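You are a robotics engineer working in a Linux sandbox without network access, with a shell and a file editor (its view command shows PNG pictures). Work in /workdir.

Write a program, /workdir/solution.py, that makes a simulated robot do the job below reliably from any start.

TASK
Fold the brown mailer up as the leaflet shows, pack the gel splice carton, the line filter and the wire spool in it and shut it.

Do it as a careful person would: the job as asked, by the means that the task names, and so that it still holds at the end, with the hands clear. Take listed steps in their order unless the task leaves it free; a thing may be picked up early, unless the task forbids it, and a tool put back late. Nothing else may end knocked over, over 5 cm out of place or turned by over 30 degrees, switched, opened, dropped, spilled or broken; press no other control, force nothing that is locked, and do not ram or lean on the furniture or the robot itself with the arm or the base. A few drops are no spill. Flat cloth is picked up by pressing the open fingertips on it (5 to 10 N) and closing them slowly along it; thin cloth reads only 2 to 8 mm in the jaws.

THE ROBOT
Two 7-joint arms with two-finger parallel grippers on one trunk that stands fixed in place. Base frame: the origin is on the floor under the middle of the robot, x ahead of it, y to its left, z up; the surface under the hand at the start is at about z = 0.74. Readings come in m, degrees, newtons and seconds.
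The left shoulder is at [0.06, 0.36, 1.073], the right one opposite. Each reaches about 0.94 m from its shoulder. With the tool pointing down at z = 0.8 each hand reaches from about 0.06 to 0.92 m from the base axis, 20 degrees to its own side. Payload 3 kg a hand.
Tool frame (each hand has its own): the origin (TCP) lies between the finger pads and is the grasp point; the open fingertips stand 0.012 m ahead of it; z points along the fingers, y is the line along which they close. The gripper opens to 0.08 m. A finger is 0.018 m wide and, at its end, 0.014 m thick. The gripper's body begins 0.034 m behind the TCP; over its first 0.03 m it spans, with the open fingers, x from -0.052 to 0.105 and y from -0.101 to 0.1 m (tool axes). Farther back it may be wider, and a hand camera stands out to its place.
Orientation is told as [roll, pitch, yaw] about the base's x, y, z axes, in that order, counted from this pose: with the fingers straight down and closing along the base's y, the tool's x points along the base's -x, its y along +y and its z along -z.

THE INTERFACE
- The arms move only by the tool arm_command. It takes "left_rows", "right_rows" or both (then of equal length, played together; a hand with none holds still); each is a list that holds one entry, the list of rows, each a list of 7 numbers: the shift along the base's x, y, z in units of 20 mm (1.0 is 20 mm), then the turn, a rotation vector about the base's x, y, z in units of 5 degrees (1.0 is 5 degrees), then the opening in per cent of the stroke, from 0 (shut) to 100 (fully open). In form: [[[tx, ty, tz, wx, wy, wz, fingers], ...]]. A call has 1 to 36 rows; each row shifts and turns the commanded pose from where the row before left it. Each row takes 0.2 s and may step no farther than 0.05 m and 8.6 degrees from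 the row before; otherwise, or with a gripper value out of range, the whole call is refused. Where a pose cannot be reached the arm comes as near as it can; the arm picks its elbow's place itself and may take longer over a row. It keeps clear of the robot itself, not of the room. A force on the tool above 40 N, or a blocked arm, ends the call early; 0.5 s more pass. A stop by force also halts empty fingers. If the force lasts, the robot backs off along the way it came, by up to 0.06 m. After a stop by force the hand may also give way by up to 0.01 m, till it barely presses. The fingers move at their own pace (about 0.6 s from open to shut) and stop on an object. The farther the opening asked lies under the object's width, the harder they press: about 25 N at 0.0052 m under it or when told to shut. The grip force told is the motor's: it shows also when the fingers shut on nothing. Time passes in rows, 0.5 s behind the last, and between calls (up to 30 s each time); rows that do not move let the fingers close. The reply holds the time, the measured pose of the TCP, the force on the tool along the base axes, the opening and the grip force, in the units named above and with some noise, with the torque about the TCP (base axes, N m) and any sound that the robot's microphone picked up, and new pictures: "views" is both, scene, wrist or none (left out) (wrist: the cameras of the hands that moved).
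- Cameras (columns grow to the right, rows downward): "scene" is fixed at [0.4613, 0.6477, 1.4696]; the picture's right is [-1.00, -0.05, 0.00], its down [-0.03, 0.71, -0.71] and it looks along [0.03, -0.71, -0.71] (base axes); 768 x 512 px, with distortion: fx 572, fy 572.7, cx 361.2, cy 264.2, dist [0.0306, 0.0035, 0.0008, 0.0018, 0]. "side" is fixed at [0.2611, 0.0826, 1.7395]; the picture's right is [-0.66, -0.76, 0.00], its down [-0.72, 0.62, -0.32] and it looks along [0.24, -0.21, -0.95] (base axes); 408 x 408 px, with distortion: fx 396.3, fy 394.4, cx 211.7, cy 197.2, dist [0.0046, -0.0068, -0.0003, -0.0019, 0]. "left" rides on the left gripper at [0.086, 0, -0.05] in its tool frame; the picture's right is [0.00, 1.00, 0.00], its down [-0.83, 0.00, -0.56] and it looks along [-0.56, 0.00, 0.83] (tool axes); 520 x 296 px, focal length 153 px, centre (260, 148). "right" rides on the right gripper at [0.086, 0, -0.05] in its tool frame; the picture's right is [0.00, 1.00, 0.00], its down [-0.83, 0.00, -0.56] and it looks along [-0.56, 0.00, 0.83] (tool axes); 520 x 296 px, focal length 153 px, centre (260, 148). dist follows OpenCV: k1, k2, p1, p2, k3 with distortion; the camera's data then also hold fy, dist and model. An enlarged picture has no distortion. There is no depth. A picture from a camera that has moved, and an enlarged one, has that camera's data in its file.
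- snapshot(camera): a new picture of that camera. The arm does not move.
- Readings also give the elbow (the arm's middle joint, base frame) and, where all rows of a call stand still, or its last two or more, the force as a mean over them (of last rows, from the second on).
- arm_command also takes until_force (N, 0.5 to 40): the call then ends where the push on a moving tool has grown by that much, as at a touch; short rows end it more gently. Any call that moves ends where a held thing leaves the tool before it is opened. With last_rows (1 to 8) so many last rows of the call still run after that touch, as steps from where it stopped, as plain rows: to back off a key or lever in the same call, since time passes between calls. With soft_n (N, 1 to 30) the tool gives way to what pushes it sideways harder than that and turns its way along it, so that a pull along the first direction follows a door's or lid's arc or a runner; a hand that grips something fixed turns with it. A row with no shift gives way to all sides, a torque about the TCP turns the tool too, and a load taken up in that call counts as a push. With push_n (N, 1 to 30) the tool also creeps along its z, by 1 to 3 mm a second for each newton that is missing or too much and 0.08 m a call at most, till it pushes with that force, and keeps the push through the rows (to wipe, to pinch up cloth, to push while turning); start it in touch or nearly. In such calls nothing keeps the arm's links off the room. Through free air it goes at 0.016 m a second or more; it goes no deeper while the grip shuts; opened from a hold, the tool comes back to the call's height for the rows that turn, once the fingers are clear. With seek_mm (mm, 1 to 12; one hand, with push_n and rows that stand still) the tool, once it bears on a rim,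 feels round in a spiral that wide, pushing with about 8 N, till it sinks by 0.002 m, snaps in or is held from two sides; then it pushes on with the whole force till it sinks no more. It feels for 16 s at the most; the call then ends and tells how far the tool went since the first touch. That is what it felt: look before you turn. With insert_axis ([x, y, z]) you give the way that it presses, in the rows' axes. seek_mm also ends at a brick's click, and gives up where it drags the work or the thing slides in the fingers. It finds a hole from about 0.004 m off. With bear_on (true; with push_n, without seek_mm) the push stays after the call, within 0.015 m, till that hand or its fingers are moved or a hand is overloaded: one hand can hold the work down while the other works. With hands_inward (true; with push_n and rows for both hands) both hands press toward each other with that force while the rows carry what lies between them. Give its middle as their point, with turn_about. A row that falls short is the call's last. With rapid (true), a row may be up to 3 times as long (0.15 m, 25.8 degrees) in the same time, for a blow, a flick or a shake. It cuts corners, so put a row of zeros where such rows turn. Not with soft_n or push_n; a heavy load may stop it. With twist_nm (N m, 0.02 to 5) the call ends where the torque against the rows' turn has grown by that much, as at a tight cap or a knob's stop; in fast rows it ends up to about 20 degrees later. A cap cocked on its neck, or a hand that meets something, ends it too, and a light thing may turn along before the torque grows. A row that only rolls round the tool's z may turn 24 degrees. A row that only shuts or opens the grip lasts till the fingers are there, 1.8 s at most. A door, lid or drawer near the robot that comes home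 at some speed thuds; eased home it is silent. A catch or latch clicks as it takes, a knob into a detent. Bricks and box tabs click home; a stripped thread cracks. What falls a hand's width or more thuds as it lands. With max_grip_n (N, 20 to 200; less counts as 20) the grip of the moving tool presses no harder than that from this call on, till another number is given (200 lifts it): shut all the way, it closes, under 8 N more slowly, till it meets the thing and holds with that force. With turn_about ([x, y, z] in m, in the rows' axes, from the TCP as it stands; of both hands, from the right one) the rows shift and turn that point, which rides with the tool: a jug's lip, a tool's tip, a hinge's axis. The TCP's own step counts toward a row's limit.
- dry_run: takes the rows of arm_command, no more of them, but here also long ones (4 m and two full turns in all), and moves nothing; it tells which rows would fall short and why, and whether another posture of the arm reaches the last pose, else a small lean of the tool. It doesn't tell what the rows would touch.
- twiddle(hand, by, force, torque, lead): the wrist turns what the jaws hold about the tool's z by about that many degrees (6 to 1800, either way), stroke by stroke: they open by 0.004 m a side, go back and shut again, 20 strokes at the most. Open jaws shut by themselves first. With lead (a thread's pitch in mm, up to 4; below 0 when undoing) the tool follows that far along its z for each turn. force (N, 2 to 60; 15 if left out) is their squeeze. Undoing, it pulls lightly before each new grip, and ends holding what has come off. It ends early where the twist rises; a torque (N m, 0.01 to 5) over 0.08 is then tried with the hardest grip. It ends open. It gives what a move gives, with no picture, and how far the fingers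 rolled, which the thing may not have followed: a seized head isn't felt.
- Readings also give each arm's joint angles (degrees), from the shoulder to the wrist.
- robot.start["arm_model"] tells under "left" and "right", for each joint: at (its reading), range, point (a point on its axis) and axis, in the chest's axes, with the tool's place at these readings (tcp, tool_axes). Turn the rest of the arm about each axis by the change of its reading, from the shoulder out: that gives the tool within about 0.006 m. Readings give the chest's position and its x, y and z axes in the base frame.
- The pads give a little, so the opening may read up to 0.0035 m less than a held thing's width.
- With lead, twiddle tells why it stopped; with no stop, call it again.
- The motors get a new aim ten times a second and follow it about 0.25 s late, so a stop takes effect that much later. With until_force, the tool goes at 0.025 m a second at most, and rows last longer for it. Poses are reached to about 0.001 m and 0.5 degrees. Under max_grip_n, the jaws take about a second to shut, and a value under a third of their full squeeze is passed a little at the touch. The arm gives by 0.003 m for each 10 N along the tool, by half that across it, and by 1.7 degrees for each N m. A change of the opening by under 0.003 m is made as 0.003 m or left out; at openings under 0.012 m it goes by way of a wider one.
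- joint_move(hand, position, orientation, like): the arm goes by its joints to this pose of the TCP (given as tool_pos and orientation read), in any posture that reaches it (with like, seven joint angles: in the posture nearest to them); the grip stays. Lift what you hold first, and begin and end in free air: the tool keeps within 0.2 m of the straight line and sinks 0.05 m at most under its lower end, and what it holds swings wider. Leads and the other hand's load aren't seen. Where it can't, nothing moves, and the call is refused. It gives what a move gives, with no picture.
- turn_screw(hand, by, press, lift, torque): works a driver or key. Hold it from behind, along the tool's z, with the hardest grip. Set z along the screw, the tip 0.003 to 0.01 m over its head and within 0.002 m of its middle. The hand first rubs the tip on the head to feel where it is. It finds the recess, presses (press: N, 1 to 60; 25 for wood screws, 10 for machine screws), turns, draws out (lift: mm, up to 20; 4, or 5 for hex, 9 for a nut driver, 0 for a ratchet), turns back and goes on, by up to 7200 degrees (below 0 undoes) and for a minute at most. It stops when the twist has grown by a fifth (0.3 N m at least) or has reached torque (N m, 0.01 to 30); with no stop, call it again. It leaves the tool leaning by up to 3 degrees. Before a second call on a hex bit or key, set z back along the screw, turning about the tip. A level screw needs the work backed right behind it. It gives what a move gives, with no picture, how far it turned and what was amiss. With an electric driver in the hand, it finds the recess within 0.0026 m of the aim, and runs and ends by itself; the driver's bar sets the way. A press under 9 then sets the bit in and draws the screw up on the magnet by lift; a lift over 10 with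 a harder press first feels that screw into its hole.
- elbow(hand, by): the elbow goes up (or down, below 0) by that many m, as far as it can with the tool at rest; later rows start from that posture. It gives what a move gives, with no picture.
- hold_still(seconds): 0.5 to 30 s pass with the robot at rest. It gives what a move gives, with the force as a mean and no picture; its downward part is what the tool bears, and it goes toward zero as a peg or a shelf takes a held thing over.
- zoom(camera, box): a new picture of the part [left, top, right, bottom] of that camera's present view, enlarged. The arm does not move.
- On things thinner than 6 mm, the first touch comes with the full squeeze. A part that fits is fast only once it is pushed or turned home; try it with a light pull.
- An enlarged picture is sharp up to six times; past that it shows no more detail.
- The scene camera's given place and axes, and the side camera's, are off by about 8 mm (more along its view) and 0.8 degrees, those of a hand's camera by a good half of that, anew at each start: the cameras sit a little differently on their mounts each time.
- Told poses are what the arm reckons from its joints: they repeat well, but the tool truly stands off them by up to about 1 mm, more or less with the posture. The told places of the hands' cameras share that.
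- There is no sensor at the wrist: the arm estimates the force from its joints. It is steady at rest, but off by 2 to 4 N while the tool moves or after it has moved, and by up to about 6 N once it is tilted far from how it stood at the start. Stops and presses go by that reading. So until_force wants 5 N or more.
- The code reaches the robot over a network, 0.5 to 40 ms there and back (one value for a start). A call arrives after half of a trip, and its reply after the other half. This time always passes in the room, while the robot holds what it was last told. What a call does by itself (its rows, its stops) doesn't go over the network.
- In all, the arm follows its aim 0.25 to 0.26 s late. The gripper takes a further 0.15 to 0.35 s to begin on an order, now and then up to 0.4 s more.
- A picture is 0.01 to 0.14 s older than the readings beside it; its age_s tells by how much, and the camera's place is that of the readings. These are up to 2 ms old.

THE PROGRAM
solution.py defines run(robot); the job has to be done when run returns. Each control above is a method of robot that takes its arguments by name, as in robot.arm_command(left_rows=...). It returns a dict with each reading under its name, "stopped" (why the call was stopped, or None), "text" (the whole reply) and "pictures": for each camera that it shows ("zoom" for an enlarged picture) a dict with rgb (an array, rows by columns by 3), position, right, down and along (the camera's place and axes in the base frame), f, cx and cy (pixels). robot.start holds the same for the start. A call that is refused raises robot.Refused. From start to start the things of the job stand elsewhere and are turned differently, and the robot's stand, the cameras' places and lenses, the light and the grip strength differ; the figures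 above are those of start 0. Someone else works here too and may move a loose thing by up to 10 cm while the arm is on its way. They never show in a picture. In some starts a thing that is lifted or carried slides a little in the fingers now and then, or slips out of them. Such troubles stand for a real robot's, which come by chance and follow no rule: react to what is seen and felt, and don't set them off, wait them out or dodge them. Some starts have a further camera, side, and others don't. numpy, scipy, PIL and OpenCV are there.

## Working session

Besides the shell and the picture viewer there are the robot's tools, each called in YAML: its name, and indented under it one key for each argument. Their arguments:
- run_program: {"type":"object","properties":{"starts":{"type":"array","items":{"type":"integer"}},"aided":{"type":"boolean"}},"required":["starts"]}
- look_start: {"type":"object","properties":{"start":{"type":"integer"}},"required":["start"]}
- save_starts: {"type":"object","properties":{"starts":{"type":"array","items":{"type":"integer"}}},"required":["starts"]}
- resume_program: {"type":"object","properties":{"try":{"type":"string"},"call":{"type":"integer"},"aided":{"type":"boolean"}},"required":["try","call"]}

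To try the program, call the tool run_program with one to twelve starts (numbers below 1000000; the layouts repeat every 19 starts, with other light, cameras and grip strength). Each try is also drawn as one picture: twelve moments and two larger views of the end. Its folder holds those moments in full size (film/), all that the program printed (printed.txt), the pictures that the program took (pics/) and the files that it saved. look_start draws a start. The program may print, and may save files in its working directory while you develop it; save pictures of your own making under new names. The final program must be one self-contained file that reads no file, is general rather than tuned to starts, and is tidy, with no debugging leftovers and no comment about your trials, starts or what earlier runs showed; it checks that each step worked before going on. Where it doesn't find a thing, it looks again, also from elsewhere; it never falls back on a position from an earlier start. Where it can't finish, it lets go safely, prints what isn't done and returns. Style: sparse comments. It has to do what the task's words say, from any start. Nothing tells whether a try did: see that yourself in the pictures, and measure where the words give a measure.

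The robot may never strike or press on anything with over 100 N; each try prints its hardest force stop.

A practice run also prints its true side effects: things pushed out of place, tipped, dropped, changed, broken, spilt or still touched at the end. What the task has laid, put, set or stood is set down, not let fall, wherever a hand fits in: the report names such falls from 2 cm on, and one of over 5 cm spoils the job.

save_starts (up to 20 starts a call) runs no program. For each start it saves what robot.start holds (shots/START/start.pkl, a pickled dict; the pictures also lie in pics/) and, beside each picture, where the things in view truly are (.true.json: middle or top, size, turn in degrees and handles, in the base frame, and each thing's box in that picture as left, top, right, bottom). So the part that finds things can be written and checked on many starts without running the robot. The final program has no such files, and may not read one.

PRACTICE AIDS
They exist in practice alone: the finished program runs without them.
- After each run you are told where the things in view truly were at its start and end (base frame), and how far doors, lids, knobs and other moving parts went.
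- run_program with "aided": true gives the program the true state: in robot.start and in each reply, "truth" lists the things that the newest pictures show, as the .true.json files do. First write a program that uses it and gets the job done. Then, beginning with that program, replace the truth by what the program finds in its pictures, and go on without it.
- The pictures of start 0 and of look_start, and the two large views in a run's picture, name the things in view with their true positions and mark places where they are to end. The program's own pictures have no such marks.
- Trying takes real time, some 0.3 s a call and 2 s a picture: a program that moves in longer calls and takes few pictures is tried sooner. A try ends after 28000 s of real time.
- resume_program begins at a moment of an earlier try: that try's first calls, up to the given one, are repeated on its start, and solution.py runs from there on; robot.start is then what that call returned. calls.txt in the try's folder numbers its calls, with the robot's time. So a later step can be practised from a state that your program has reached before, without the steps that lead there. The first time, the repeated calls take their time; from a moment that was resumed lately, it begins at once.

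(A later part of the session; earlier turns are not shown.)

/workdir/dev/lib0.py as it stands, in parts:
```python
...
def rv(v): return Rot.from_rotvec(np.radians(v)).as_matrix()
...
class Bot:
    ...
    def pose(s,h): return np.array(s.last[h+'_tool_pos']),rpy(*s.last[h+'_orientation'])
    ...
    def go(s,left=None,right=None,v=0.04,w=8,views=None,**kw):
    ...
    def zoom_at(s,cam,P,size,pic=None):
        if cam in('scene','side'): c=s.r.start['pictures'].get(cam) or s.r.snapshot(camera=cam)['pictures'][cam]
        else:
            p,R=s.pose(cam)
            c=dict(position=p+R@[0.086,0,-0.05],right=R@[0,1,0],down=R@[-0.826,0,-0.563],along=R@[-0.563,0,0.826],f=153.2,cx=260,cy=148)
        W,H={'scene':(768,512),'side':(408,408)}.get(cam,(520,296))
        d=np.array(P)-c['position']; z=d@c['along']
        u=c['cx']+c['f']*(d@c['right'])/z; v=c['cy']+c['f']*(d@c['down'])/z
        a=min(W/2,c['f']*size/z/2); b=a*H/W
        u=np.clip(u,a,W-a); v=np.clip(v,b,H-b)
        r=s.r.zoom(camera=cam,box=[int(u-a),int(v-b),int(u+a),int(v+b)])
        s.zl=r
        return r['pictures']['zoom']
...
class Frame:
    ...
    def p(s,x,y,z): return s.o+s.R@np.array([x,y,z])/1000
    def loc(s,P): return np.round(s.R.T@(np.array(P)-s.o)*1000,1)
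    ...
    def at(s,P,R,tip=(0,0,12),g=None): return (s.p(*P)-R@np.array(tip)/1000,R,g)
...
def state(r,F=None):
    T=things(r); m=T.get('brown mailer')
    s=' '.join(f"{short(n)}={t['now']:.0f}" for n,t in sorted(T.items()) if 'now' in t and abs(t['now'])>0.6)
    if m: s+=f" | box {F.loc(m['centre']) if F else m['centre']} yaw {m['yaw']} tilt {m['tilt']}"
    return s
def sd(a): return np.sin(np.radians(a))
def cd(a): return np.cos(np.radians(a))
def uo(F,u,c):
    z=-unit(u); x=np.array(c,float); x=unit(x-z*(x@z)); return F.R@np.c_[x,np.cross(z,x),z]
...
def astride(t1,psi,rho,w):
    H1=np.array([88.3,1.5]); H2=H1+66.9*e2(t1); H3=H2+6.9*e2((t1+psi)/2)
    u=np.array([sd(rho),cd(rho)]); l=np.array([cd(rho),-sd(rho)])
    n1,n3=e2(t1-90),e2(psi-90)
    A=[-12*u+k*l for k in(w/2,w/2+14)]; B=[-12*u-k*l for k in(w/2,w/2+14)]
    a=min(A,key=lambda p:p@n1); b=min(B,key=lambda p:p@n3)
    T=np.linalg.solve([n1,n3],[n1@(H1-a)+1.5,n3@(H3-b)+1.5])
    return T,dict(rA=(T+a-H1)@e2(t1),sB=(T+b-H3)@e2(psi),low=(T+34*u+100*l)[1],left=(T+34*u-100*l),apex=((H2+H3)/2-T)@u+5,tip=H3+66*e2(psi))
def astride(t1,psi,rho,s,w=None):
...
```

resume_program:
  try: "015_start4"
  call: 28
  aided: true

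```text
start 4: the program ran to its end; ended at 92 s after 27 calls; force stops 0; side effects: mailer front is still touched; picture: runs/018_start4/film.png
truly, at the start (base frame, m): brown mailer middle [0.464, 0.012, 0.741], turned -88.0 degrees; gel splice carton middle [0.421, -0.313, 0.748], turned -17.0 degrees; brown mailer inside top [0.468, 0.012, 0.743], turned -88.0 degrees; line filter middle [0.62, -0.296, 0.749], turned -141.0 degrees; wire spool middle [0.692, 0.205, 0.748], turned -13.0 degrees; brown mailer left lid wing middle [0.629, 0.118, 0.741], turned to 0.0 degrees (shut 90.0, open 0.0); brown mailer left back ear middle [0.544, 0.122, 0.741], turned to 0.0 degrees (shut 90.0, open 0.0); brown mailer right inner wall middle [0.469, -0.183, 0.741], turned to -0.0 degrees (shut 90.0, open 0.0); brown mailer left inner wall middle [0.458, 0.207, 0.741], turned to -0.0 degrees (shut 90.0, open 0.0); brown mailer left wall top middle [0.459, 0.171, 0.741], turned to -0.0 degrees (shut 90.0, open 0.0); brown mailer lid middle [0.632, 0.017, 0.741], turned to -0.0 degrees (shut 90.0, open 0.0); leaflet middle [0.918, 0.078, 0.873], turned -87.0 degrees; brown mailer left outer wall middle [0.46, 0.134, 0.741], turned to -0.0 degrees (shut 90.0, open 0.0); brown mailer tuck flap middle [0.712, 0.019, 0.741], turned to -0.0 degrees (shut 90.0, open 0.0); brown mailer right wall top middle [0.468, -0.147, 0.741], turned to -0.0 degrees (shut 90.0, open 0.0); splice tray middle [0.685, 0.475, 0.745], turned -1.0 degrees
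truly, at the end (base frame, m): brown mailer middle [0.438, 0.01, 0.742], turned -89.0 degrees; gel splice carton middle [0.421, -0.313, 0.748], turned -17.0 degrees; brown mailer inside top [0.442, 0.01, 0.743], turned -89.0 degrees; line filter middle [0.62, -0.296, 0.749], turned -141.0 degrees; wire spool middle [0.692, 0.205, 0.748], turned -13.0 degrees; brown mailer front wall middle [0.381, 0.009, 0.774], turned to 81.8 degrees (shut 90.0, open 0.0); brown mailer left front ear middle [0.379, 0.117, 0.773], turned to -0.0 degrees (shut 90.0, open 0.0); brown mailer right front ear middle [0.406, -0.078, 0.776], turned to 82.6 degrees (shut 90.0, open 0.0); brown mailer left outer wall middle [0.435, 0.132, 0.742], turned to 0.1 degrees (shut 90.0, open 0.0); brown mailer right outer wall middle [0.441, -0.112, 0.742], turned to 0.1 degrees (shut 90.0, open 0.0); brown mailer right wall top middle [0.441, -0.148, 0.742], turned to -0.0 degrees (shut 90.0, open 0.0); brown mailer left wall top middle [0.434, 0.169, 0.742], turned to -0.0 degrees (shut 90.0, open 0.0); brown mailer right inner wall middle [0.442, -0.184, 0.742], turned to -0.0 degrees (shut 90.0, open 0.0); brown mailer back wall middle [0.523, 0.012, 0.742], turned to -0.0 degrees (shut 90.0, open 0.0); brown mailer left back ear middle [0.519, 0.12, 0.742], turned to 0.1 degrees (shut 90.0, open 0.0); brown mailer left inner wall middle [0.433, 0.205, 0.742], turned to -0.0 degrees (shut 90.0, open 0.0)
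truly, parts that move: brown mailer left lid wing turns from 90 (shut) to 0 (open) degrees: 0 at the start, 0 to 0 on the way, 0 at the end; brown mailer left back ear turns from 90 (shut) to 0 (open) degrees: 0 at the start, 0 to 0.1 on the way, 0.1 at the end; brown mailer right inner wall turns from 90 (shut) to 0 (open) degrees: -0 at the start, -0 to -0 on the way, -0 at the end; brown mailer left inner wall turns from 90 (shut) to 0 (open) degrees: -0 at the start, -0 to -0 on the way, -0 at the end; brown mailer left wall top turns from 90 (shut) to 0 (open) degrees: -0 at the start, -0 to -0 on the way, -0 at the end; brown mailer lid turns from 90 (shut) to 0 (open) degrees: -0 at the start, -0 to -0 on the way, 0 at the end; brown mailer left outer wall turns from 90 (shut) to 0 (open) degrees: -0 at the start, -0 to 0.2 on the way, 0.1 at the end; brown mailer tuck flap turns from 90 (shut) to 0 (open) degrees: -0 at the start, -0 to -0 on the way, -0 at the end
pinched [ 2.1  1.8 10.3] [-40.5 -88.1  45.5] 0.0029 FW=54 | box [-0.1 -4.5  2. ] yaw -88.0 tilt 0
over [ 2.5 -3.2 11.6] [-39.8 -17.6  41.8] 0.0029 FW=132 | box [-0.1 -2.5  1. ] yaw -88.0 tilt 0
rel [ 1.7 -0.2  0.1] [-39.8 -76.4  52.5] 0.0317 FW=67 | box [-0.1 -4.5  2. ] yaw -88.0 tilt 0
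held [ 1.1 -1.7  3.8] [-51.1 -64.3  48.8] 0.0026 FW=82 | box [-0.2 -5.5  1. ] yaw -88.0 tilt 0
ear165 [2.3 1.1 0.6] [ 58.8 -32.5  56.3] 0.0 FW=82 RFE=155 | box [-1.1 -4.5  1. ] yaw -88.0 tilt 0
ear170 [2.  0.2 1.2] [ 56.2 -35.7  56. ] 0.0 FW=82 RFE=160 | box [-1.1 -4.5  2. ] yaw -88.0 tilt 0
rel [-0.3 -1.3 -0.9] [106.9 -39.3 116.5] 0.0 FW=82 RFE=83 | box [ 0.8 -5.5  2. ] yaw -89.0 tilt 0
```

```bash
cd /workdir; cat > dev/e9.py <<'EOF'
def main(robot):
    b=Bot(robot); F=Frame([0.438,0.010],-88.6); b.g['left']=0
    def frc(h='right'): return np.round(F.R.T@np.array(b.last[h+'_contact_force']),1)
    def look(tag,h='right',P=(80,-10,40)):
        b.zoom_at('scene',F.p(*P),0.45); print(tag,frc(h),F.loc(b.pose(h)[0]),b.last[h+'_width'],state(b.zl,F))
    p0,Q0=b.cmd['left']
    def tilt(a):
        M=F.R@rv([0,-a,0])@F.R.T; c=F.p(-88,0,0); return (c+M@(p0-c),M@Q0)
    def ori(rho): return uo(F,(sd(rho),0,cd(rho)),(0,-1,0))
    def tip(x,z,rho,g=0): return F.at((x,-5,z),ori(rho),g=g)
    def st(*a):
        T,w,d=astride(*a); return (F.p(T[0],-5,T[1]),ori(a[2]),float(np.clip(w/0.8,0,100)))
    b.go(right=[F.at((200,-40,130),F.ori(0)),tip(262,60,20),tip(258,14,20)])
    b.go(left=[tilt(4),tilt(8)],w=2); look('tilt','left')
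    b.go(right=[tip(236,14,20)],v=0.01); look('touch')
    b.go(left=[tilt(4),tilt(0)],right=[tip(232,26,22),tip(226,38,24)],w=2,v=0.006); look('down')
    b.go(right=[tip(210,60,26),st(25,75,30,54,0)],v=0.015); look('c1')
    for a in [(45,100,40,54,40),(53,120,45,54,70),(60,140,52,54),(70,160,50,52),(80,178,44,50),(86,195,35,48),(88,212,26,45),(90,230,18,42),(90,250,10,40),(90,262,4,38),(90,270,0,38)]:
        b.go(right=[st(*a),(None,),(None,)],v=0.01,w=4); look(a)
    b.go(right=[(None,None,0)]*4); look('squeeze')
    b.go(right=[(None,None,40)]*4); look('open')
    b.go(right=[tip(85,120,0,40)]); b.go(left=[(None,None,40)]*4); look('free')
EOF
cat dev/lib0.py dev/e9.py > solution.py
```

```text
(no output)
```

resume_program:
  try: "018_start4"
  call: 47
  aided: true

```text
start 4: the program ran to its end; ended at 125 s after 56 calls; force stops 0; side effects: mailer front is still touched; picture: runs/019_start4/film.png
truly, at the start (base frame, m): brown mailer middle [0.464, 0.012, 0.741], turned -88.0 degrees; gel splice carton middle [0.421, -0.313, 0.748], turned -17.0 degrees; brown mailer inside top [0.468, 0.012, 0.743], turned -88.0 degrees; line filter middle [0.62, -0.296, 0.749], turned -141.0 degrees; wire spool middle [0.692, 0.205, 0.748], turned -13.0 degrees; brown mailer left lid wing middle [0.629, 0.118, 0.741], turned to 0.0 degrees (shut 90.0, open 0.0); brown mailer left back ear middle [0.544, 0.122, 0.741], turned to 0.0 degrees (shut 90.0, open 0.0); brown mailer right inner wall middle [0.469, -0.183, 0.741], turned to -0.0 degrees (shut 90.0, open 0.0); brown mailer left inner wall middle [0.458, 0.207, 0.741], turned to -0.0 degrees (shut 90.0, open 0.0); brown mailer left wall top middle [0.459, 0.171, 0.741],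 turned to -0.0 degrees (shut 90.0, open 0.0); brown mailer lid middle [0.632, 0.017, 0.741], turned to -0.0 degrees (shut 90.0, open 0.0); leaflet middle [0.918, 0.078, 0.873], turned -87.0 degrees; brown mailer left outer wall middle [0.46, 0.134, 0.741], turned to -0.0 degrees (shut 90.0, open 0.0); brown mailer tuck flap middle [0.712, 0.019, 0.741], turned to -0.0 degrees (shut 90.0, open 0.0); brown mailer right wall top middle [0.468, -0.147, 0.741], turned to -0.0 degrees (shut 90.0, open 0.0); splice tray middle [0.685, 0.475, 0.745], turned -1.0 degrees
truly, at the end (base frame, m): brown mailer middle [0.438, 0.011, 0.742], turned -88.0 degrees; gel splice carton middle [0.421, -0.313, 0.748], turned -17.0 degrees; brown mailer inside top [0.442, 0.011, 0.743], turned -88.0 degrees; line filter middle [0.62, -0.296, 0.749], turned -141.0 degrees; wire spool middle [0.692, 0.205, 0.748], turned -13.0 degrees; brown mailer front wall middle [0.374, 0.009, 0.772], turned to 67.6 degrees (shut 90.0, open 0.0); brown mailer left front ear middle [0.371, 0.116, 0.771], turned to -0.0 degrees (shut 90.0, open 0.0); brown mailer right inner wall middle [0.441, -0.089, 0.812], turned to 61.7 degrees (shut 90.0, open 0.0); brown mailer right wall top middle [0.442, -0.12, 0.797], turned to 45.8 degrees (shut 90.0, open 0.0); brown mailer right front ear middle [0.398, -0.08, 0.78], turned to 77.8 degrees (shut 90.0, open 0.0); brown mailer left outer wall middle [0.435, 0.133, 0.742], turned to 0.5 degrees (shut 90.0, open 0.0); brown mailer right outer wall middle [0.442, -0.099, 0.768], turned to 50.5 degrees (shut 90.0, open 0.0); brown mailer left wall top middle [0.433, 0.169, 0.742], turned to 1.2 degrees (shut 90.0, open 0.0); brown mailer right back ear middle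 [0.525, -0.094, 0.742], turned to 0.5 degrees (shut 90.0, open 0.0); brown mailer back wall middle [0.523, 0.013, 0.741], turned to 0.0 degrees (shut 90.0, open 0.0); brown mailer left back ear middle [0.518, 0.121, 0.742], turned to 1.3 degrees (shut 90.0, open 0.0)
truly, parts that move: brown mailer left lid wing turns from 90 (shut) to 0 (open) degrees: 0 at the start, 0 to 0 on the way, 0 at the end; brown mailer left back ear turns from 90 (shut) to 0 (open) degrees: 0 at the start, 0 to 1.8 on the way, 1.3 at the end; brown mailer right inner wall turns from 90 (shut) to 0 (open) degrees: -0 at the start, -0 to 110.7 on the way, 61.7 at the end; brown mailer left inner wall turns from 90 (shut) to 0 (open) degrees: -0 at the start, -0 to -0 on the way, -0 at the end; brown mailer left wall top turns from 90 (shut) to 0 (open) degrees: -0 at the start, -0 to 2 on the way, 1.2 at the end; brown mailer lid turns from 90 (shut) to 0 (open) degrees: -0 at the start, -0 to -0 on the way, 0 at the end; brown mailer left outer wall turns from 90 (shut) to 0 (open) degrees: -0 at the start, -0 to 2.9 on the way, 0.5 at the end; brown mailer tuck flap turns from 90 (shut) to 0 (open) degrees: -0 at the start, -0 to -0 on the way, -0 at the end
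| box [-3.   1.1 11. ] yaw -88.0 tilt 5
touch [ 1.9 -1.1 -1.8] [239.3  -4.4  25.5] 0.0 FW=82 LBE=2 LOW=3 LWT=2 RFE=78 | box [-3.   1.1 11. ] yaw -88.0 tilt 5
down [ 3.1 -0.4 -2.5] [230.5  -4.8  48.9] 0.0 FW=82 LBE=1 LOW=1 LWT=1 RFE=78 RIW=10 ROW=12 RWT=10 | box [-2.  0.  2.] yaw -88.0 tilt 1
c1 [ 4.8 -1.1 -0.7] [186.6  -4.5  90.5] 0.0 FW=82 LBE=1 LOW=1 LWT=1 RFE=78 RIW=15 ROW=20 RWT=41 | box [-2.  1.  2.] yaw -88.0 tilt 0
(45, 100, 40, 54, 40) [ 3.7 -4.  -1.3] [162.9  -4.   96.3] 0.04 FW=82 LBE=1 LOW=1 LWT=1 RFE=78 RIW=13 ROW=39 RWT=50 | box [-2.  1.  2.] yaw -88.0 tilt 0
(53, 120, 45, 54, 70) [ 4.3 -2.   0.8] [145.7  -4.6  83.4] 0.07 FW=82 LBE=1 LOW=1 LWT=1 RFE=78 RIW=13 ROW=47 RWT=60 | box [-2.  1.  2.] yaw -88.0 tilt 0
(60, 140, 52, 54) [ 2.8 -1.4 -0.7] [108.8  -4.9  84.4] 0.064 FW=81 LBE=1 LOW=1 LWT=1 RFE=84 RIW=11 ROW=66 RWT=58 | box [-2.  1.  2.] yaw -88.0 tilt 0
(70, 160, 50, 52) [ 2.  -0.8 -0.3] [90.2 -4.  71.3] 0.0671 FW=81 LBE=1 LOW=1 LWT=1 RFE=86 RIW=12 ROW=73 RWT=72 | box [-2.  1.  2.] yaw -88.0 tilt 0
(80, 178, 44, 50) [ 3.  -1.8  0.7] [78.  -4.7 61. ] 0.0671 FW=82 LBE=1 LOW=1 LWT=1 RFE=87 RIW=12 ROW=80 RWT=82 | box [-2.  1.  2.] yaw -88.0 tilt 0
(86, 195, 35, 48) [ 3.2 -1.9  2.7] [72.3 -4.1 54. ] 0.0623 FW=82 LBE=1 LOW=1 LWT=1 RFE=101 RIW=30 ROW=86 RWT=77 | box [-2.  1.  2.] yaw -88.0 tilt 0
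(88, 212, 26, 45) [ 1.2 -0.5  1.2] [73.3 -4.3 48.7] 0.0508 FW=82 LBE=1 LWT=1 RFE=89 RIW=47 ROW=87 RWT=77 | box [-2.  1.  2.] yaw -88.0 tilt 0
(90, 230, 18, 42) [ 0.3 -0.9 -0.1] [75.4 -4.4 44.4] 0.0385 FW=82 LBE=1 LWT=1 RFE=89 RIW=58 ROW=89 RWT=82 | box [-1.  0.  2.] yaw -88.0 tilt 0
(90, 250, 10, 40) [3.2 0.4 0.6] [80.4 -4.2 41.4] 0.0222 FW=82 LBE=1 LWT=1 RFE=89 RIW=78 ROW=89 RWT=84 | box [-1.  0.  2.] yaw -88.0 tilt 0
(90, 262, 4, 38) [-1.2 -1.2  0. ] [82.1 -4.3 42. ] 0.0174 FW=82 LBE=1 LWT=1 RFE=89 RIW=86 ROW=89 RWT=82 | box [0. 0. 2.] yaw -88.0 tilt 0
STOP stopped in row 3 (right hand): the held thing left the tool; the comma
(90, 270, 0, 38) [ 1.3 -0.4  0.4] [84.6 -4.3 43.6] 0.0132 FW=82 LBE=1 LWT=1 RFE=89 RIW=109 ROW=90 RWT=70 | box [-1.  0.  2.] yaw -88.0 tilt 0
squeeze [ 0.9 -2.1  1.3] [84.6 -4.3 43.6] 0.0088 FW=82 LBE=1 LWT=1 RFE=90 RIW=111 ROW=90 RWT=69 | box [-1.  0.  2.] yaw -88.0 tilt 0
open [ 0.3 -1.6  1.5] [84.4 -4.3 43.7] 0.0321 FW=82 LBE=1 LWT=1 RFE=89 RIW=95 ROW=89 RWT=68 | box [-1.  0.  1.] yaw -88.0 tilt 0
free [ 1.3 -0.9 -0.1] [ 85.4  -5.4 131.4] 0.0319 FW=68 LBE=1 LWT=1 RFE=78 RIW=62 ROW=50 RWT=46 | box [-1.  0.  2.] yaw -88.0 tilt 0
```

```bash
cd /workdir; tail -3 runs/018_start4/calls.txt; cat dev/sheet.py
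```

```text
53 91.8 s arm_command
54 91.9 s snapshot
55 91.9 s zoom
import sys,glob,cv2,numpy as np,os
# sheet.py run-number [pattern] [cols] [width] [first] [last]
a=sys.argv[1:]+[None]*6
d=sorted(glob.glob('/workdir/runs/*'))[-1] if a[0] in(None,'-') else glob.glob(f'/workdir/runs/{int(a[0]):03d}_*')[0]
pat=a[1] or 'zoom'; cols=int(a[2] or 3); W=int(a[3] or 480)
f=sorted(glob.glob(f'{d}/pics/*{pat}*.png')) if pat!='film' else sorted(glob.glob(f'{d}/film/*.png'))
f=f[int(a[4] or 0):int(a[5]) if a[5] else None]
I=[]
for x in f:
    im=cv2.imread(x); H=W*2//3; s=min(W/im.shape[1],H/im.shape[0]); im=cv2.resize(im,None,fx=s,fy=s,interpolation=cv2.INTER_AREA)
    c=np.zeros((H,W,3),'u1'); c[:im.shape[0],:im.shape[1]]=im[:H,:W]
    cv2.putText(c,os.path.basename(x)[:-4],(3,14),0,0.5,(0,255,255),1); I.append(c)
while len(I)%cols: I.append(I[0]*0)
cv2.imwrite('/workdir/out/s.png',np.vstack([np.hstack(I[i:i+cols]) for i in range(0,len(I),cols)])); print(d,len(f))
```

```bash
cd /workdir; python3 dev/sheet.py 19 zoom 4 380 1 17; cat runs/019_start4/calls.txt | sed -n '72,104p' | tr '\n' ';'
```

```text
/workdir/runs/019_start4 16
72 105.4 s zoom;73 106.8 s arm_command;74 106.8 s snapshot;75 106.8 s zoom;76 108.3 s arm_command;77 108.3 s snapshot;78 108.4 s zoom;79 110.4 s arm_command;80 110.4 s snapshot;81 110.4 s zoom;82 113.9 s arm_command;83 113.9 s snapshot;84 114.0 s zoom;85 115.3 s arm_command;86 115.3 s snapshot;87 115.3 s zoom;88 116.7 s arm_command;89 116.7 s snapshot;90 116.7 s zoom;91 118.2 s arm_command;92 118.3 s snapshot;93 118.3 s zoom;94 119.8 s arm_command;95 119.8 s snapshot;96 119.8 s zoom;97 122.0 s arm_command;98 122.0 s snapshot;99 122.0 s zoom;100 123.1 s arm_command;101 124.8 s arm_command;102 124.9 s snapshot;103 124.9 s zoom;
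```

View /workdir/out/s.png

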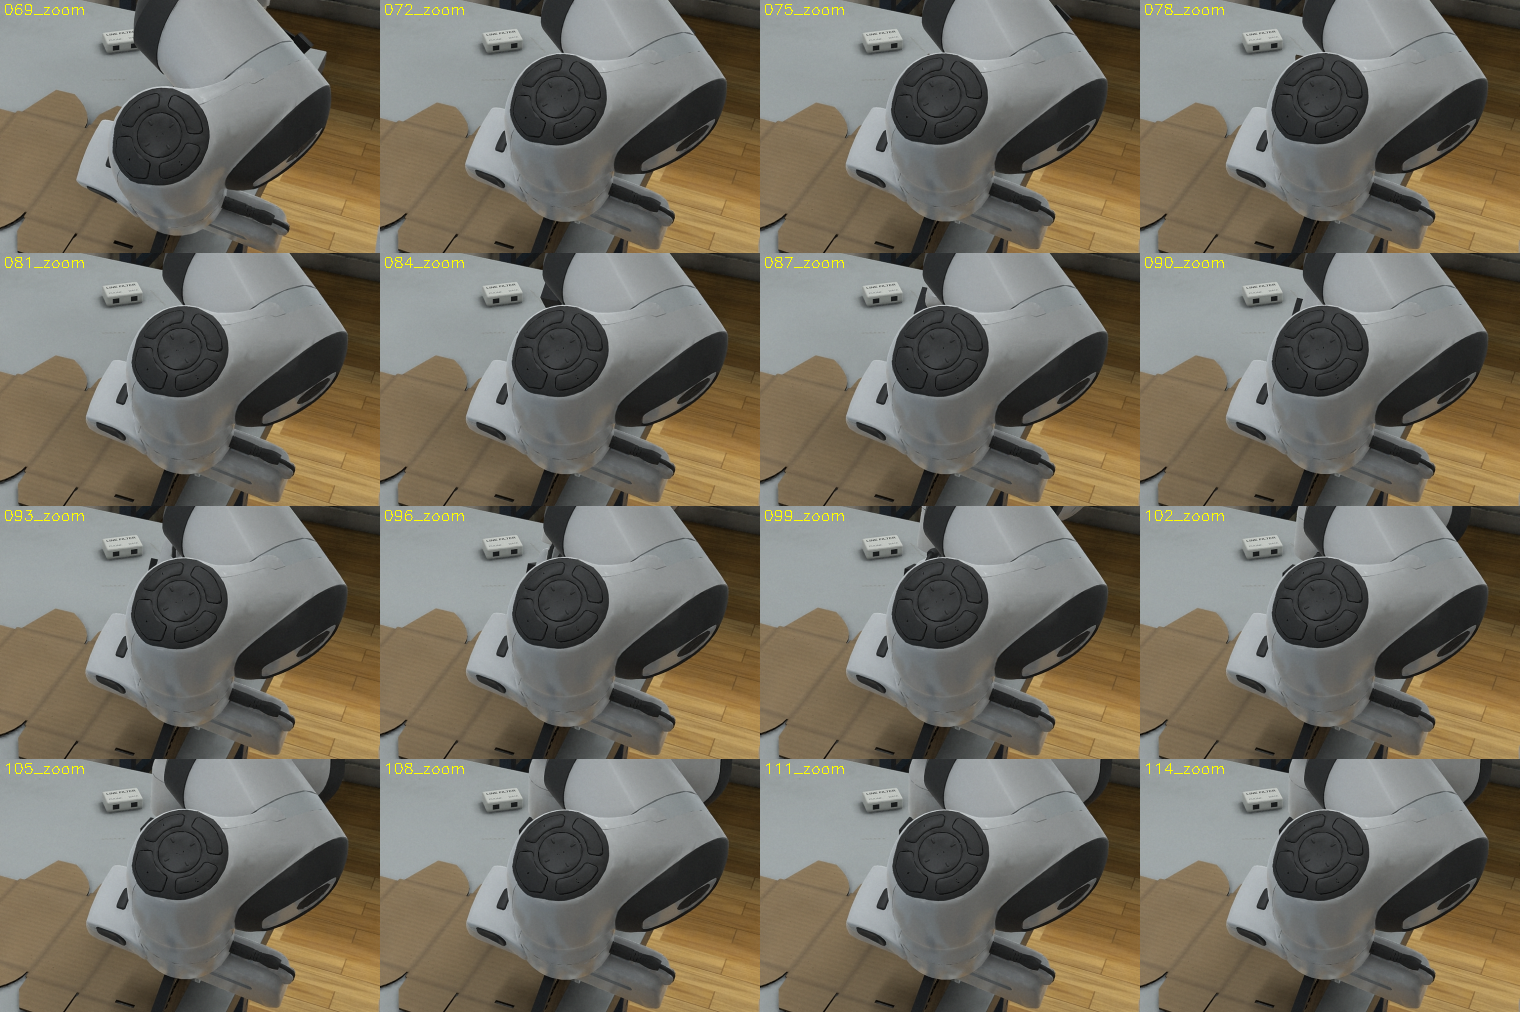

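```bash
cd /workdir; python3 - <<'EOF'
s=open('dev/lib0.py').read()
s=s.replace("""        if cam in('scene','side'): c=s.r.start['pictures'].get(cam) or s.r.snapshot(camera=cam)['pictures'][cam]
""","""        if cam in('scene','side'):
            s.cams=getattr(s,'cams',{})
            if cam not in s.cams: s.cams[cam]=(s.r.start.get('pictures') or {}).get(cam) or s.r.snapshot(camera=cam)['pictures'][cam]
            c=s.cams[cam]
""")
open('dev/lib0.py','w').write(s)
EOF
cat > dev/e10.py <<'EOF'
def main(robot):
    b=Bot(robot); F=Frame([0.438,0.010],-88.6); b.g['left']=0
    def frc(h='right'): return np.round(F.R.T@np.array(b.last[h+'_contact_force']),1)
    def look(tag,h='right',P=(80,-10,40)):
        b.zoom_at('scene',F.p(*P),0.45); print(tag,frc(h),F.loc(b.pose(h)[0]),b.last[h+'_width'],state(b.zl,F))
    def ori(rho): return uo(F,(sd(rho),0,cd(rho)),(0,-1,0))
    def tip(x,z,rho,g=0): return F.at((x,-5,z),ori(rho),g=g)
    b.go(right=[tip(83.5,29,0,13/0.8)]+[(None,)]*4,v=0.004,views='wrist'); look('w13')
    b.go(right=[(None,)]*10,push_n=10,views='wrist'); look('push10'); print(b.last['text'][-600:])
    b.go(right=[(None,)]*10,push_n=20); look('push20')
    b.go(right=[tip(83.5,29,0,40)]+[(None,)]*4,views='wrist'); look('open')
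    b.go(right=[tip(85,120,0,40)]); b.go(left=[(None,None,40)]*4,views='both'); look('free')
EOF
cat dev/lib0.py dev/e10.py > solution.py
```

```text
(no output)
```

resume_program:
  try: "019_start4"
  call: 88
  aided: true

```text
start 4: the program ran to its end; ended at 128 s after 12 calls; force stops 0; side effects: mailer front is still touched; picture: runs/020_start4/film.png
truly, at the start (base frame, m): brown mailer middle [0.464, 0.012, 0.741], turned -88.0 degrees; gel splice carton middle [0.421, -0.313, 0.748], turned -17.0 degrees; brown mailer inside top [0.468, 0.012, 0.743], turned -88.0 degrees; line filter middle [0.62, -0.296, 0.749], turned -141.0 degrees; wire spool middle [0.692, 0.205, 0.748], turned -13.0 degrees; brown mailer left lid wing middle [0.629, 0.118, 0.741], turned to 0.0 degrees (shut 90.0, open 0.0); brown mailer left back ear middle [0.544, 0.122, 0.741], turned to 0.0 degrees (shut 90.0, open 0.0); brown mailer right inner wall middle [0.469, -0.183, 0.741], turned to -0.0 degrees (shut 90.0, open 0.0); brown mailer left inner wall middle [0.458, 0.207, 0.741], turned to -0.0 degrees (shut 90.0, open 0.0); brown mailer left wall top middle [0.459, 0.171, 0.741], turned to -0.0 degrees (shut 90.0, open 0.0); brown mailer lid middle [0.632, 0.017, 0.741], turned to -0.0 degrees (shut 90.0, open 0.0); leaflet middle [0.918, 0.078, 0.873], turned -87.0 degrees; brown mailer left outer wall middle [0.46, 0.134, 0.741], turned to -0.0 degrees (shut 90.0, open 0.0); brown mailer tuck flap middle [0.712, 0.019, 0.741], turned to -0.0 degrees (shut 90.0, open 0.0); brown mailer right wall top middle [0.468, -0.147, 0.741], turned to -0.0 degrees (shut 90.0, open 0.0); splice tray middle [0.685, 0.475, 0.745], turned -1.0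 degrees
truly, at the end (base frame, m): brown mailer middle [0.438, 0.011, 0.742], turned -88.0 degrees; gel splice carton middle [0.421, -0.313, 0.748], turned -17.0 degrees; brown mailer inside top [0.442, 0.011, 0.743], turned -88.0 degrees; line filter middle [0.62, -0.296, 0.749], turned -141.0 degrees; wire spool middle [0.692, 0.205, 0.748], turned -13.0 degrees; brown mailer front wall middle [0.374, 0.009, 0.772], turned to 67.6 degrees (shut 90.0, open 0.0); brown mailer right inner wall middle [0.441, -0.089, 0.813], turned to 59.6 degrees (shut 90.0, open 0.0); brown mailer left front ear middle [0.371, 0.117, 0.771], turned to -0.0 degrees (shut 90.0, open 0.0); brown mailer right wall top middle [0.442, -0.12, 0.797], turned to 45.8 degrees (shut 90.0, open 0.0); brown mailer right front ear middle [0.398, -0.08, 0.78], turned to 77.8 degrees (shut 90.0, open 0.0); brown mailer left outer wall middle [0.435, 0.133, 0.742], turned to 0.5 degrees (shut 90.0, open 0.0); brown mailer right outer wall middle [0.441, -0.099, 0.768], turned to 50.5 degrees (shut 90.0, open 0.0); brown mailer left wall top middle [0.433, 0.17, 0.742], turned to 1.2 degrees (shut 90.0, open 0.0); brown mailer right back ear middle [0.525, -0.094, 0.742], turned to 0.5 degrees (shut 90.0, open 0.0); brown mailer back wall middle [0.523, 0.013, 0.742], turned to 0.0 degrees (shut 90.0, open 0.0); brown mailer left back ear middle [0.518, 0.121, 0.742], turned to 1.3 degrees (shut 90.0, open 0.0)
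truly, parts that move: brown mailer left lid wing turns from 90 (shut) to 0 (open) degrees: 0 at the start, 0 to 0 on the way, 0 at the end; brown mailer left back ear turns from 90 (shut) to 0 (open) degrees: 0 at the start, 0 to 1.8 on the way, 1.3 at the end; brown mailer right inner wall turns from 90 (shut) to 0 (open) degrees: -0 at the start, -0 to 102.9 on the way, 59.6 at the end; brown mailer left inner wall turns from 90 (shut) to 0 (open) degrees: -0 at the start, -0 to -0 on the way, -0 at the end; brown mailer left wall top turns from 90 (shut) to 0 (open) degrees: -0 at the start, -0 to 2 on the way, 1.2 at the end; brown mailer lid turns from 90 (shut) to 0 (open) degrees: -0 at the start, -0 to -0 on the way, -0 at the end; brown mailer left outer wall turns from 90 (shut) to 0 (open) degrees: -0 at the start, -0 to 2.9 on the way, 0.5 at the end; brown mailer tuck flap turns from 90 (shut) to 0 (open) degrees: -0 at the start, -0 to -0 on the way, -0 at the end
w13 [-1.5 -0.9  4.2] [83.2 -4.7 43.3] 0.0143 FW=82 LBE=1 LWT=1 RFE=89 RIW=99 ROW=90 RWT=73 | box [0. 0. 1.] yaw -88.0 tilt 0
push10 [-0.5 -2.   9.4] [82.9 -4.6 43.1] 0.0141 FW=82 LBE=1 LWT=1 RFE=90 RIW=101 ROW=90 RWT=72 | box [0. 0. 1.] yaw -88.0 tilt 0
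angles: [113.7, 41.2, -63.0, 148.6, 122.4, 47.8, -141.1]
left_elbow: [0.032, 0.1139, 1.286]
right_tool_pos: [0.4354, -0.073, 0.7831]
right_orientation: [-0.3, 0.0, 1.3]
right_contact_force: [-2.0, 0.5, 9.4]
right_mean force: [-2.42, 0.09, 9.54]
right_ft_torque: [0.07, 0.18, 0.15]
right_width: 0.0141
right_grasp_force: 6.6
right_joint angles: [49.0, 22.6, -9.5, 140.9, 11.7, 17.2, 27.7]
right_elbow: [0.1989, -0.2199, 1.3329]
right joints allow a turn about the tool's z of: [20.0, -290.0]
chest position: [-0.0002, 0.0, 1.0731]
chest axes: [[1.0, 0.0, 0.0002], [0.0, 1.0, 0.0], [-0.0002, 0.0, 1.0]]
push20 [ 4.  -3.9 18.8] [82.8 -3.9 37.9] 0.0141 FW=82 LBE=1 LWT=1 RFE=90 RIW=103 ROW=90 RWT=71 | box [0. 0. 1.] yaw -88.0 tilt 0
open [-1.   0.6  0.1] [84.8 -6.4 39.5] 0.0321 FW=82 LBE=1 LWT=1 RFE=89 RIW=95 ROW=89 RWT=70 | box [0. 0. 1.] yaw -89.0 tilt 0
free [ 2.  -0.3 -0.9] [ 86.6  -6.9 129.7] 0.0319 FW=68 LBE=1 LWT=1 RFE=78 RIW=60 ROW=50 RWT=46 | box [-1.  0.  2.] yaw -88.0 tilt 0
```

```bash
cd /workdir; ls runs/020_start4/pics; python3 - <<'EOF'
import cv2,glob,numpy as np
f=sorted(glob.glob('runs/020_start4/pics/*right.png'))+sorted(glob.glob('runs/020_start4/pics/*left.png'))
I=[cv2.resize(cv2.imread(x)[::-1,::-1],None,fx=1.5,fy=1.5) for x in f]
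while len(I)%2: I.append(I[0]*0)
cv2.imwrite('out/s.png',np.vstack([np.hstack(I[i:i+2]) for i in range(0,len(I),2)]))
EOF
```

```text
109_right.json
109_right.png
110_scene.json
110_scene.png
111_zoom.json
111_zoom.png
112_right.json
112_right.png
113_zoom.json
113_zoom.png
115_zoom.json
115_zoom.png
116_right.json
116_right.png
118_zoom.json
118_zoom.png
120_left.json
120_left.png
120_scene.json
120_scene.png
121_zoom.json
121_zoom.png
```

View /workdir/out/s.png

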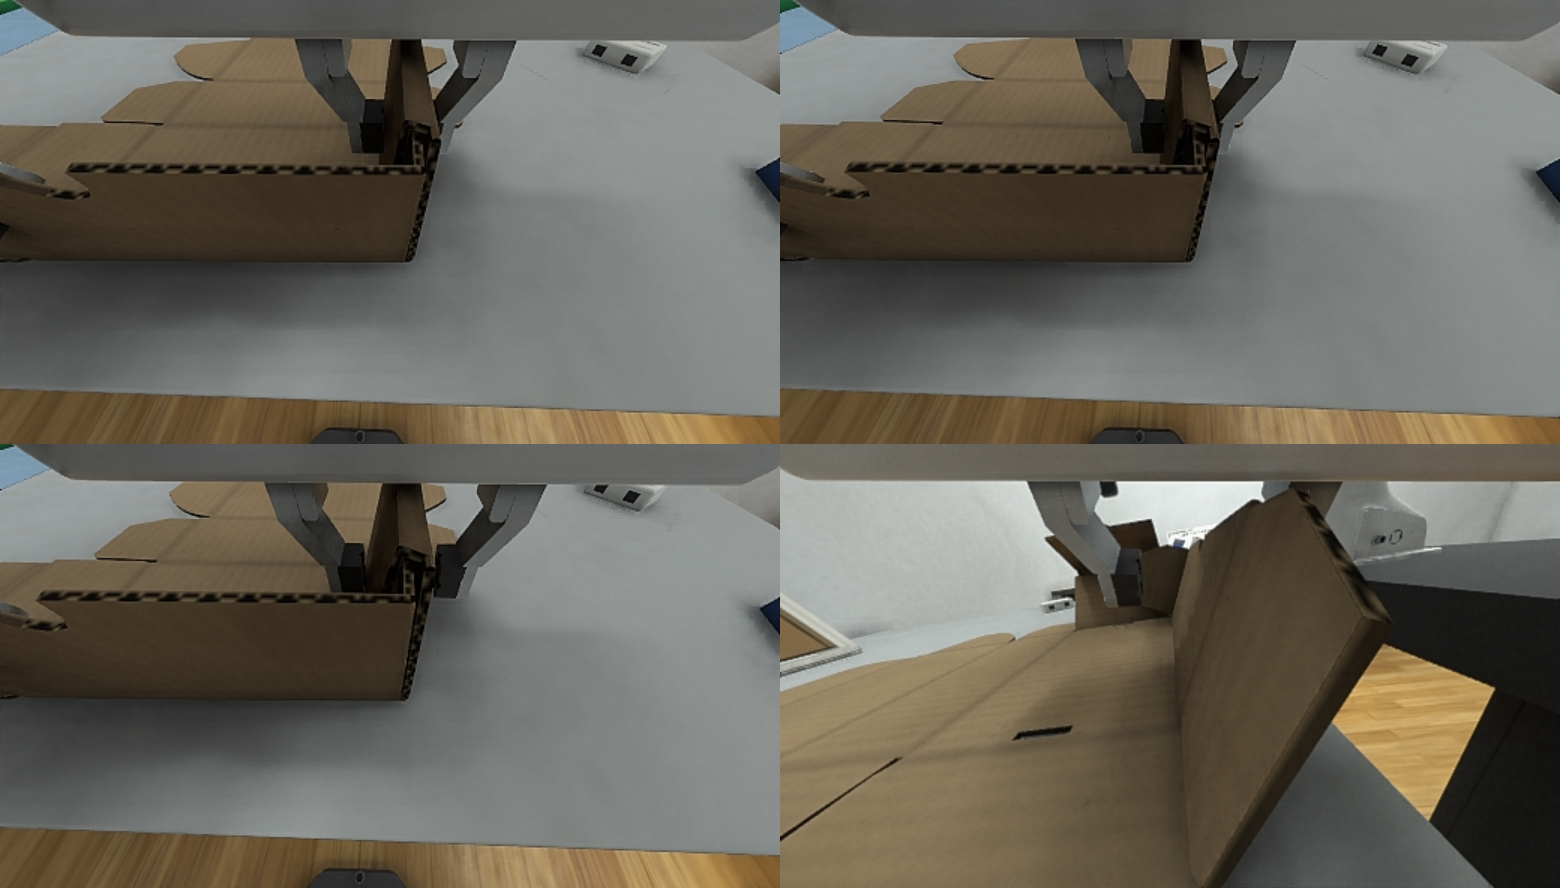

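```bash
cd /workdir; cat > dev/e10.py <<'EOF'
def main(robot):
    b=Bot(robot); F=Frame([0.438,0.010],-88.6); b.g['left']=0
    def frc(h='right'): return np.round(F.R.T@np.array(b.last[h+'_contact_force']),1)
    def look(tag,h='right',P=(80,-10,40)):
        b.zoom_at('scene',F.p(*P),0.45); print(tag,frc(h),F.loc(b.pose(h)[0]),b.last[h+'_width'],b.last[h+'_grasp_force'],state(b.zl,F))
    def ori(rho): return uo(F,(sd(rho),0,cd(rho)),(0,-1,0))
    def tip(x,z,rho,g=0): return F.at((x,-5,z),ori(rho),g=g)
    b.go(right=[tip(84.5,28,0,20/0.8)]+[(None,)]*4,v=0.004); look('w20')
    b.go(right=[(None,None,9.5/0.8)]*6); look('w9.5')
    b.go(right=[(None,)]*10,push_n=15); look('push15')
    b.go(right=[(None,)]*10,push_n=28); look('push28')
    b.go(right=[(None,None,0)]*6); look('w0')
    b.go(right=[(None,)]*10,push_n=28); look('push28')
    b.zoom_at('right',F.p(84,-45,60),0.06)
    b.go(right=[(None,None,40)]*5,views='wrist'); look('open')
    b.go(right=[tip(85,120,0,40)]); b.go(left=[(None,None,40)]*4,views='both'); look('free')
EOF
cat dev/lib0.py dev/e10.py > solution.py
```

```text
(no output)
```

resume_program:
  try: "019_start4"
  call: 88
  aided: true

```text
start 4: the program ran to its end; ended at 135 s after 19 calls; force stops 0; side effects: none; picture: runs/021_start4/film.png
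truly, at the start (base frame, m): brown mailer middle [0.464, 0.012, 0.741], turned -88.0 degrees; gel splice carton middle [0.421, -0.313, 0.748], turned -17.0 degrees; brown mailer inside top [0.468, 0.012, 0.743], turned -88.0 degrees; line filter middle [0.62, -0.296, 0.749], turned -141.0 degrees; wire spool middle [0.692, 0.205, 0.748], turned -13.0 degrees; brown mailer left lid wing middle [0.629, 0.118, 0.741], turned to 0.0 degrees (shut 90.0, open 0.0); brown mailer left back ear middle [0.544, 0.122, 0.741], turned to 0.0 degrees (shut 90.0, open 0.0); brown mailer right inner wall middle [0.469, -0.183, 0.741], turned to -0.0 degrees (shut 90.0, open 0.0); brown mailer left inner wall middle [0.458, 0.207, 0.741], turned to -0.0 degrees (shut 90.0, open 0.0); brown mailer left wall top middle [0.459, 0.171, 0.741], turned to -0.0 degrees (shut 90.0, open 0.0); brown mailer lid middle [0.632, 0.017, 0.741], turned to -0.0 degrees (shut 90.0, open 0.0); leaflet middle [0.918, 0.078, 0.873], turned -87.0 degrees; brown mailer left outer wall middle [0.46, 0.134, 0.741], turned to -0.0 degrees (shut 90.0, open 0.0); brown mailer tuck flap middle [0.712, 0.019, 0.741], turned to -0.0 degrees (shut 90.0, open 0.0); brown mailer right wall top middle [0.468, -0.147, 0.741], turned to -0.0 degrees (shut 90.0, open 0.0); splice tray middle [0.685, 0.475, 0.745], turned -1.0 degrees
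truly, at the end (base frame, m): brown mailer middle [0.437, 0.01, 0.742], turned -88.0 degrees; gel splice carton middle [0.421, -0.313, 0.748], turned -17.0 degrees; brown mailer inside top [0.441, 0.01, 0.743], turned -88.0 degrees; line filter middle [0.62, -0.296, 0.749], turned -141.0 degrees; wire spool middle [0.692, 0.205, 0.748], turned -13.0 degrees; brown mailer front wall middle [0.384, 0.009, 0.775], turned to 87.2 degrees (shut 90.0, open 0.0); brown mailer left front ear middle [0.381, 0.116, 0.774], turned to -0.0 degrees (shut 90.0, open 0.0); brown mailer right wall top middle [0.44, -0.075, 0.809], turned to 82.7 degrees (shut 90.0, open 0.0); brown mailer right inner wall middle [0.44, -0.071, 0.777], turned to 96.6 degrees (shut 90.0, open 0.0); brown mailer right outer wall middle [0.44, -0.078, 0.775], turned to 89.6 degrees (shut 90.0, open 0.0); brown mailer right front ear middle [0.41, -0.076, 0.775], turned to 89.4 degrees (shut 90.0, open 0.0); brown mailer left outer wall middle [0.434, 0.132, 0.742], turned to 0.3 degrees (shut 90.0, open 0.0); brown mailer left wall top middle [0.433, 0.169, 0.742], turned to 1.1 degrees (shut 90.0, open 0.0); brown mailer right back ear middle [0.524, -0.095, 0.742], turned to 0.5 degrees (shut 90.0, open 0.0); brown mailer back wall middle [0.523, 0.013, 0.741], turned to 0.1 degrees (shut 90.0, open 0.0); brown mailer left back ear middle [0.518, 0.12, 0.742], turned to 1.3 degrees (shut 90.0, open 0.0)
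truly, parts that move: brown mailer left lid wing turns from 90 (shut) to 0 (open) degrees: 0 at the start, 0 to 0 on the way, 0 at the end; brown mailer left back ear turns from 90 (shut) to 0 (open) degrees: 0 at the start, 0 to 1.3 on the way, 1.3 at the end; brown mailer right inner wall turns from 90 (shut) to 0 (open) degrees: -0 at the start, -0 to 109.2 on the way, 96.6 at the end; brown mailer left inner wall turns from 90 (shut) to 0 (open) degrees: -0 at the start, -0 to -0 on the way, -0 at the end; brown mailer left wall top turns from 90 (shut) to 0 (open) degrees: -0 at the start, -0 to 1.2 on the way, 1.1 at the end; brown mailer lid turns from 90 (shut) to 0 (open) degrees: -0 at the start, -0 to -0 on the way, -0 at the end; brown mailer left outer wall turns from 90 (shut) to 0 (open) degrees: -0 at the start, -0 to 0.6 on the way, 0.3 at the end; brown mailer tuck flap turns from 90 (shut) to 0 (open) degrees: -0 at the start, -0 to -0 on the way, -0 at the end
w20 [-3.5 -1.1  4.5] [83.  -4.3 42. ] 0.0209 2.4 FW=82 LBE=1 LWT=1 RFE=89 RIW=86 ROW=89 RWT=82 | box [0. 0. 1.] yaw -88.0 tilt 0
STOP stopped in row 4 (right hand): the held thing left the tool; the comma
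w9.5 [-0.1  0.4  0.9] [85.1 -5.1 42.1] 0.0092 7.0 FW=82 LBE=1 LWT=1 RFE=90 RIW=109 ROW=90 RWT=71 | box [0. 0. 2.] yaw -88.0 tilt 0
push15 [ 2.8 -1.8 14.2] [84.7 -4.  37.1] 0.0095 8.0 FW=82 LBE=1 LWT=1 RFE=90 RIW=102 ROW=90 RWT=79 | box [0. 0. 2.] yaw -88.0 tilt 0
   !! heard: click
push28 [ 5.9 -6.2 27.4] [84.2 -3.8 36.5] 0.0095 7.8 FW=82 LBE=1 LWT=1 RFE=90 RIW=98 ROW=90 RWT=83 | box [-1.  0.  2.] yaw -88.0 tilt 0
w0 [ 6.  -6.3 27.4] [84.2 -3.7 36.5] 0.009 39.0 FW=82 LBE=1 LWT=1 RFE=90 RIW=98 ROW=90 RWT=83 | box [-1.  0.  1.] yaw -88.0 tilt 0
push28 [ 4.9 -3.9 26.5] [84.1 -3.7 36.5] 0.009 39.3 FW=82 LBE=1 LWT=1 RFE=90 RIW=98 ROW=90 RWT=83 | box [-1.  0.  2.] yaw -88.0 tilt 0
open [ 1.  -2.8  2.1] [84.2 -3.9 36.9] 0.0321 0.0 FW=83 LBE=1 LWT=1 RFE=90 RIW=96 ROW=90 RWT=83 | box [-1. -1.  2.] yaw -88.0 tilt 0
free [ 1.1 -0.8 -0.3] [ 86.5  -6.8 129.6] 0.0321 0.1 FW=87 LBE=1 LWT=1 RFE=89 RIW=97 ROW=90 RWT=83 | box [-0. -1.  2.] yaw -88.0 tilt 0
```

```bash
cd /workdir; head -8 runs/021_start4/calls.txt | tail -1; sed -n '87,96p' runs/021_start4/calls.txt; cat > dev/e10.py <<'EOF'
def main(robot):
    b=Bot(robot); F=Frame([0.438,0.010],-88.6); b.g['left']=0; b.g['right']=9.5/0.8
    def frc(h='right'): return np.round(F.R.T@np.array(b.last[h+'_contact_force']),1)
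    def look(tag,h='right',P=(80,-10,40)):
        b.zoom_at('scene',F.p(*P),0.45); print(tag,frc(h),F.loc(b.pose(h)[0]),b.last[h+'_width'],b.last[h+'_grasp_force'],state(b.zl,F))
    def ori(rho): return uo(F,(sd(rho),0,cd(rho)),(0,-1,0))
    def tip(x,z,rho,g=0): return F.at((x,-5,z),ori(rho),g=g)
    def fw(a,r,x,lean,g):
        d=np.array([0,-cd(a),sd(a)]); u=d*cd(lean)+np.array([-1,0,0])*sd(lean)
        return (F.p(*(np.array([x,-51.5,1.5])+r*d)),uo(F,u,(-1,0,0)),g)
    look('start','left')
    b.go(left=[fw(a,57,-50,30,0) for a in (74,66,58)],w=4); look('58','left')
    for n in (18,22,26,30):
        b.go(right=[(None,)]*8,push_n=n); look(n)
    b.go(right=[(None,None,40)]*5); b.go(right=[tip(85,120,0,40)]); look('open','left')
    for a in (64,70,76,82,88):
        b.go(left=[fw(a,57,-50,30,0),(None,)],w=4); look(a,'left')
    b.go(left=[(None,None,70)]*4); look('free')
EOF
cat dev/lib0.py dev/e10.py > solution.py
```

```text
8 16.4 s zoom
87 115.3 s zoom
88 116.7 s arm_command
89 118.2 s arm_command
90 118.2 s snapshot
91 118.2 s zoom
92 120.2 s arm_command
93 120.2 s zoom
94 122.7 s arm_command
95 122.7 s zoom
96 125.2 s arm_command
```

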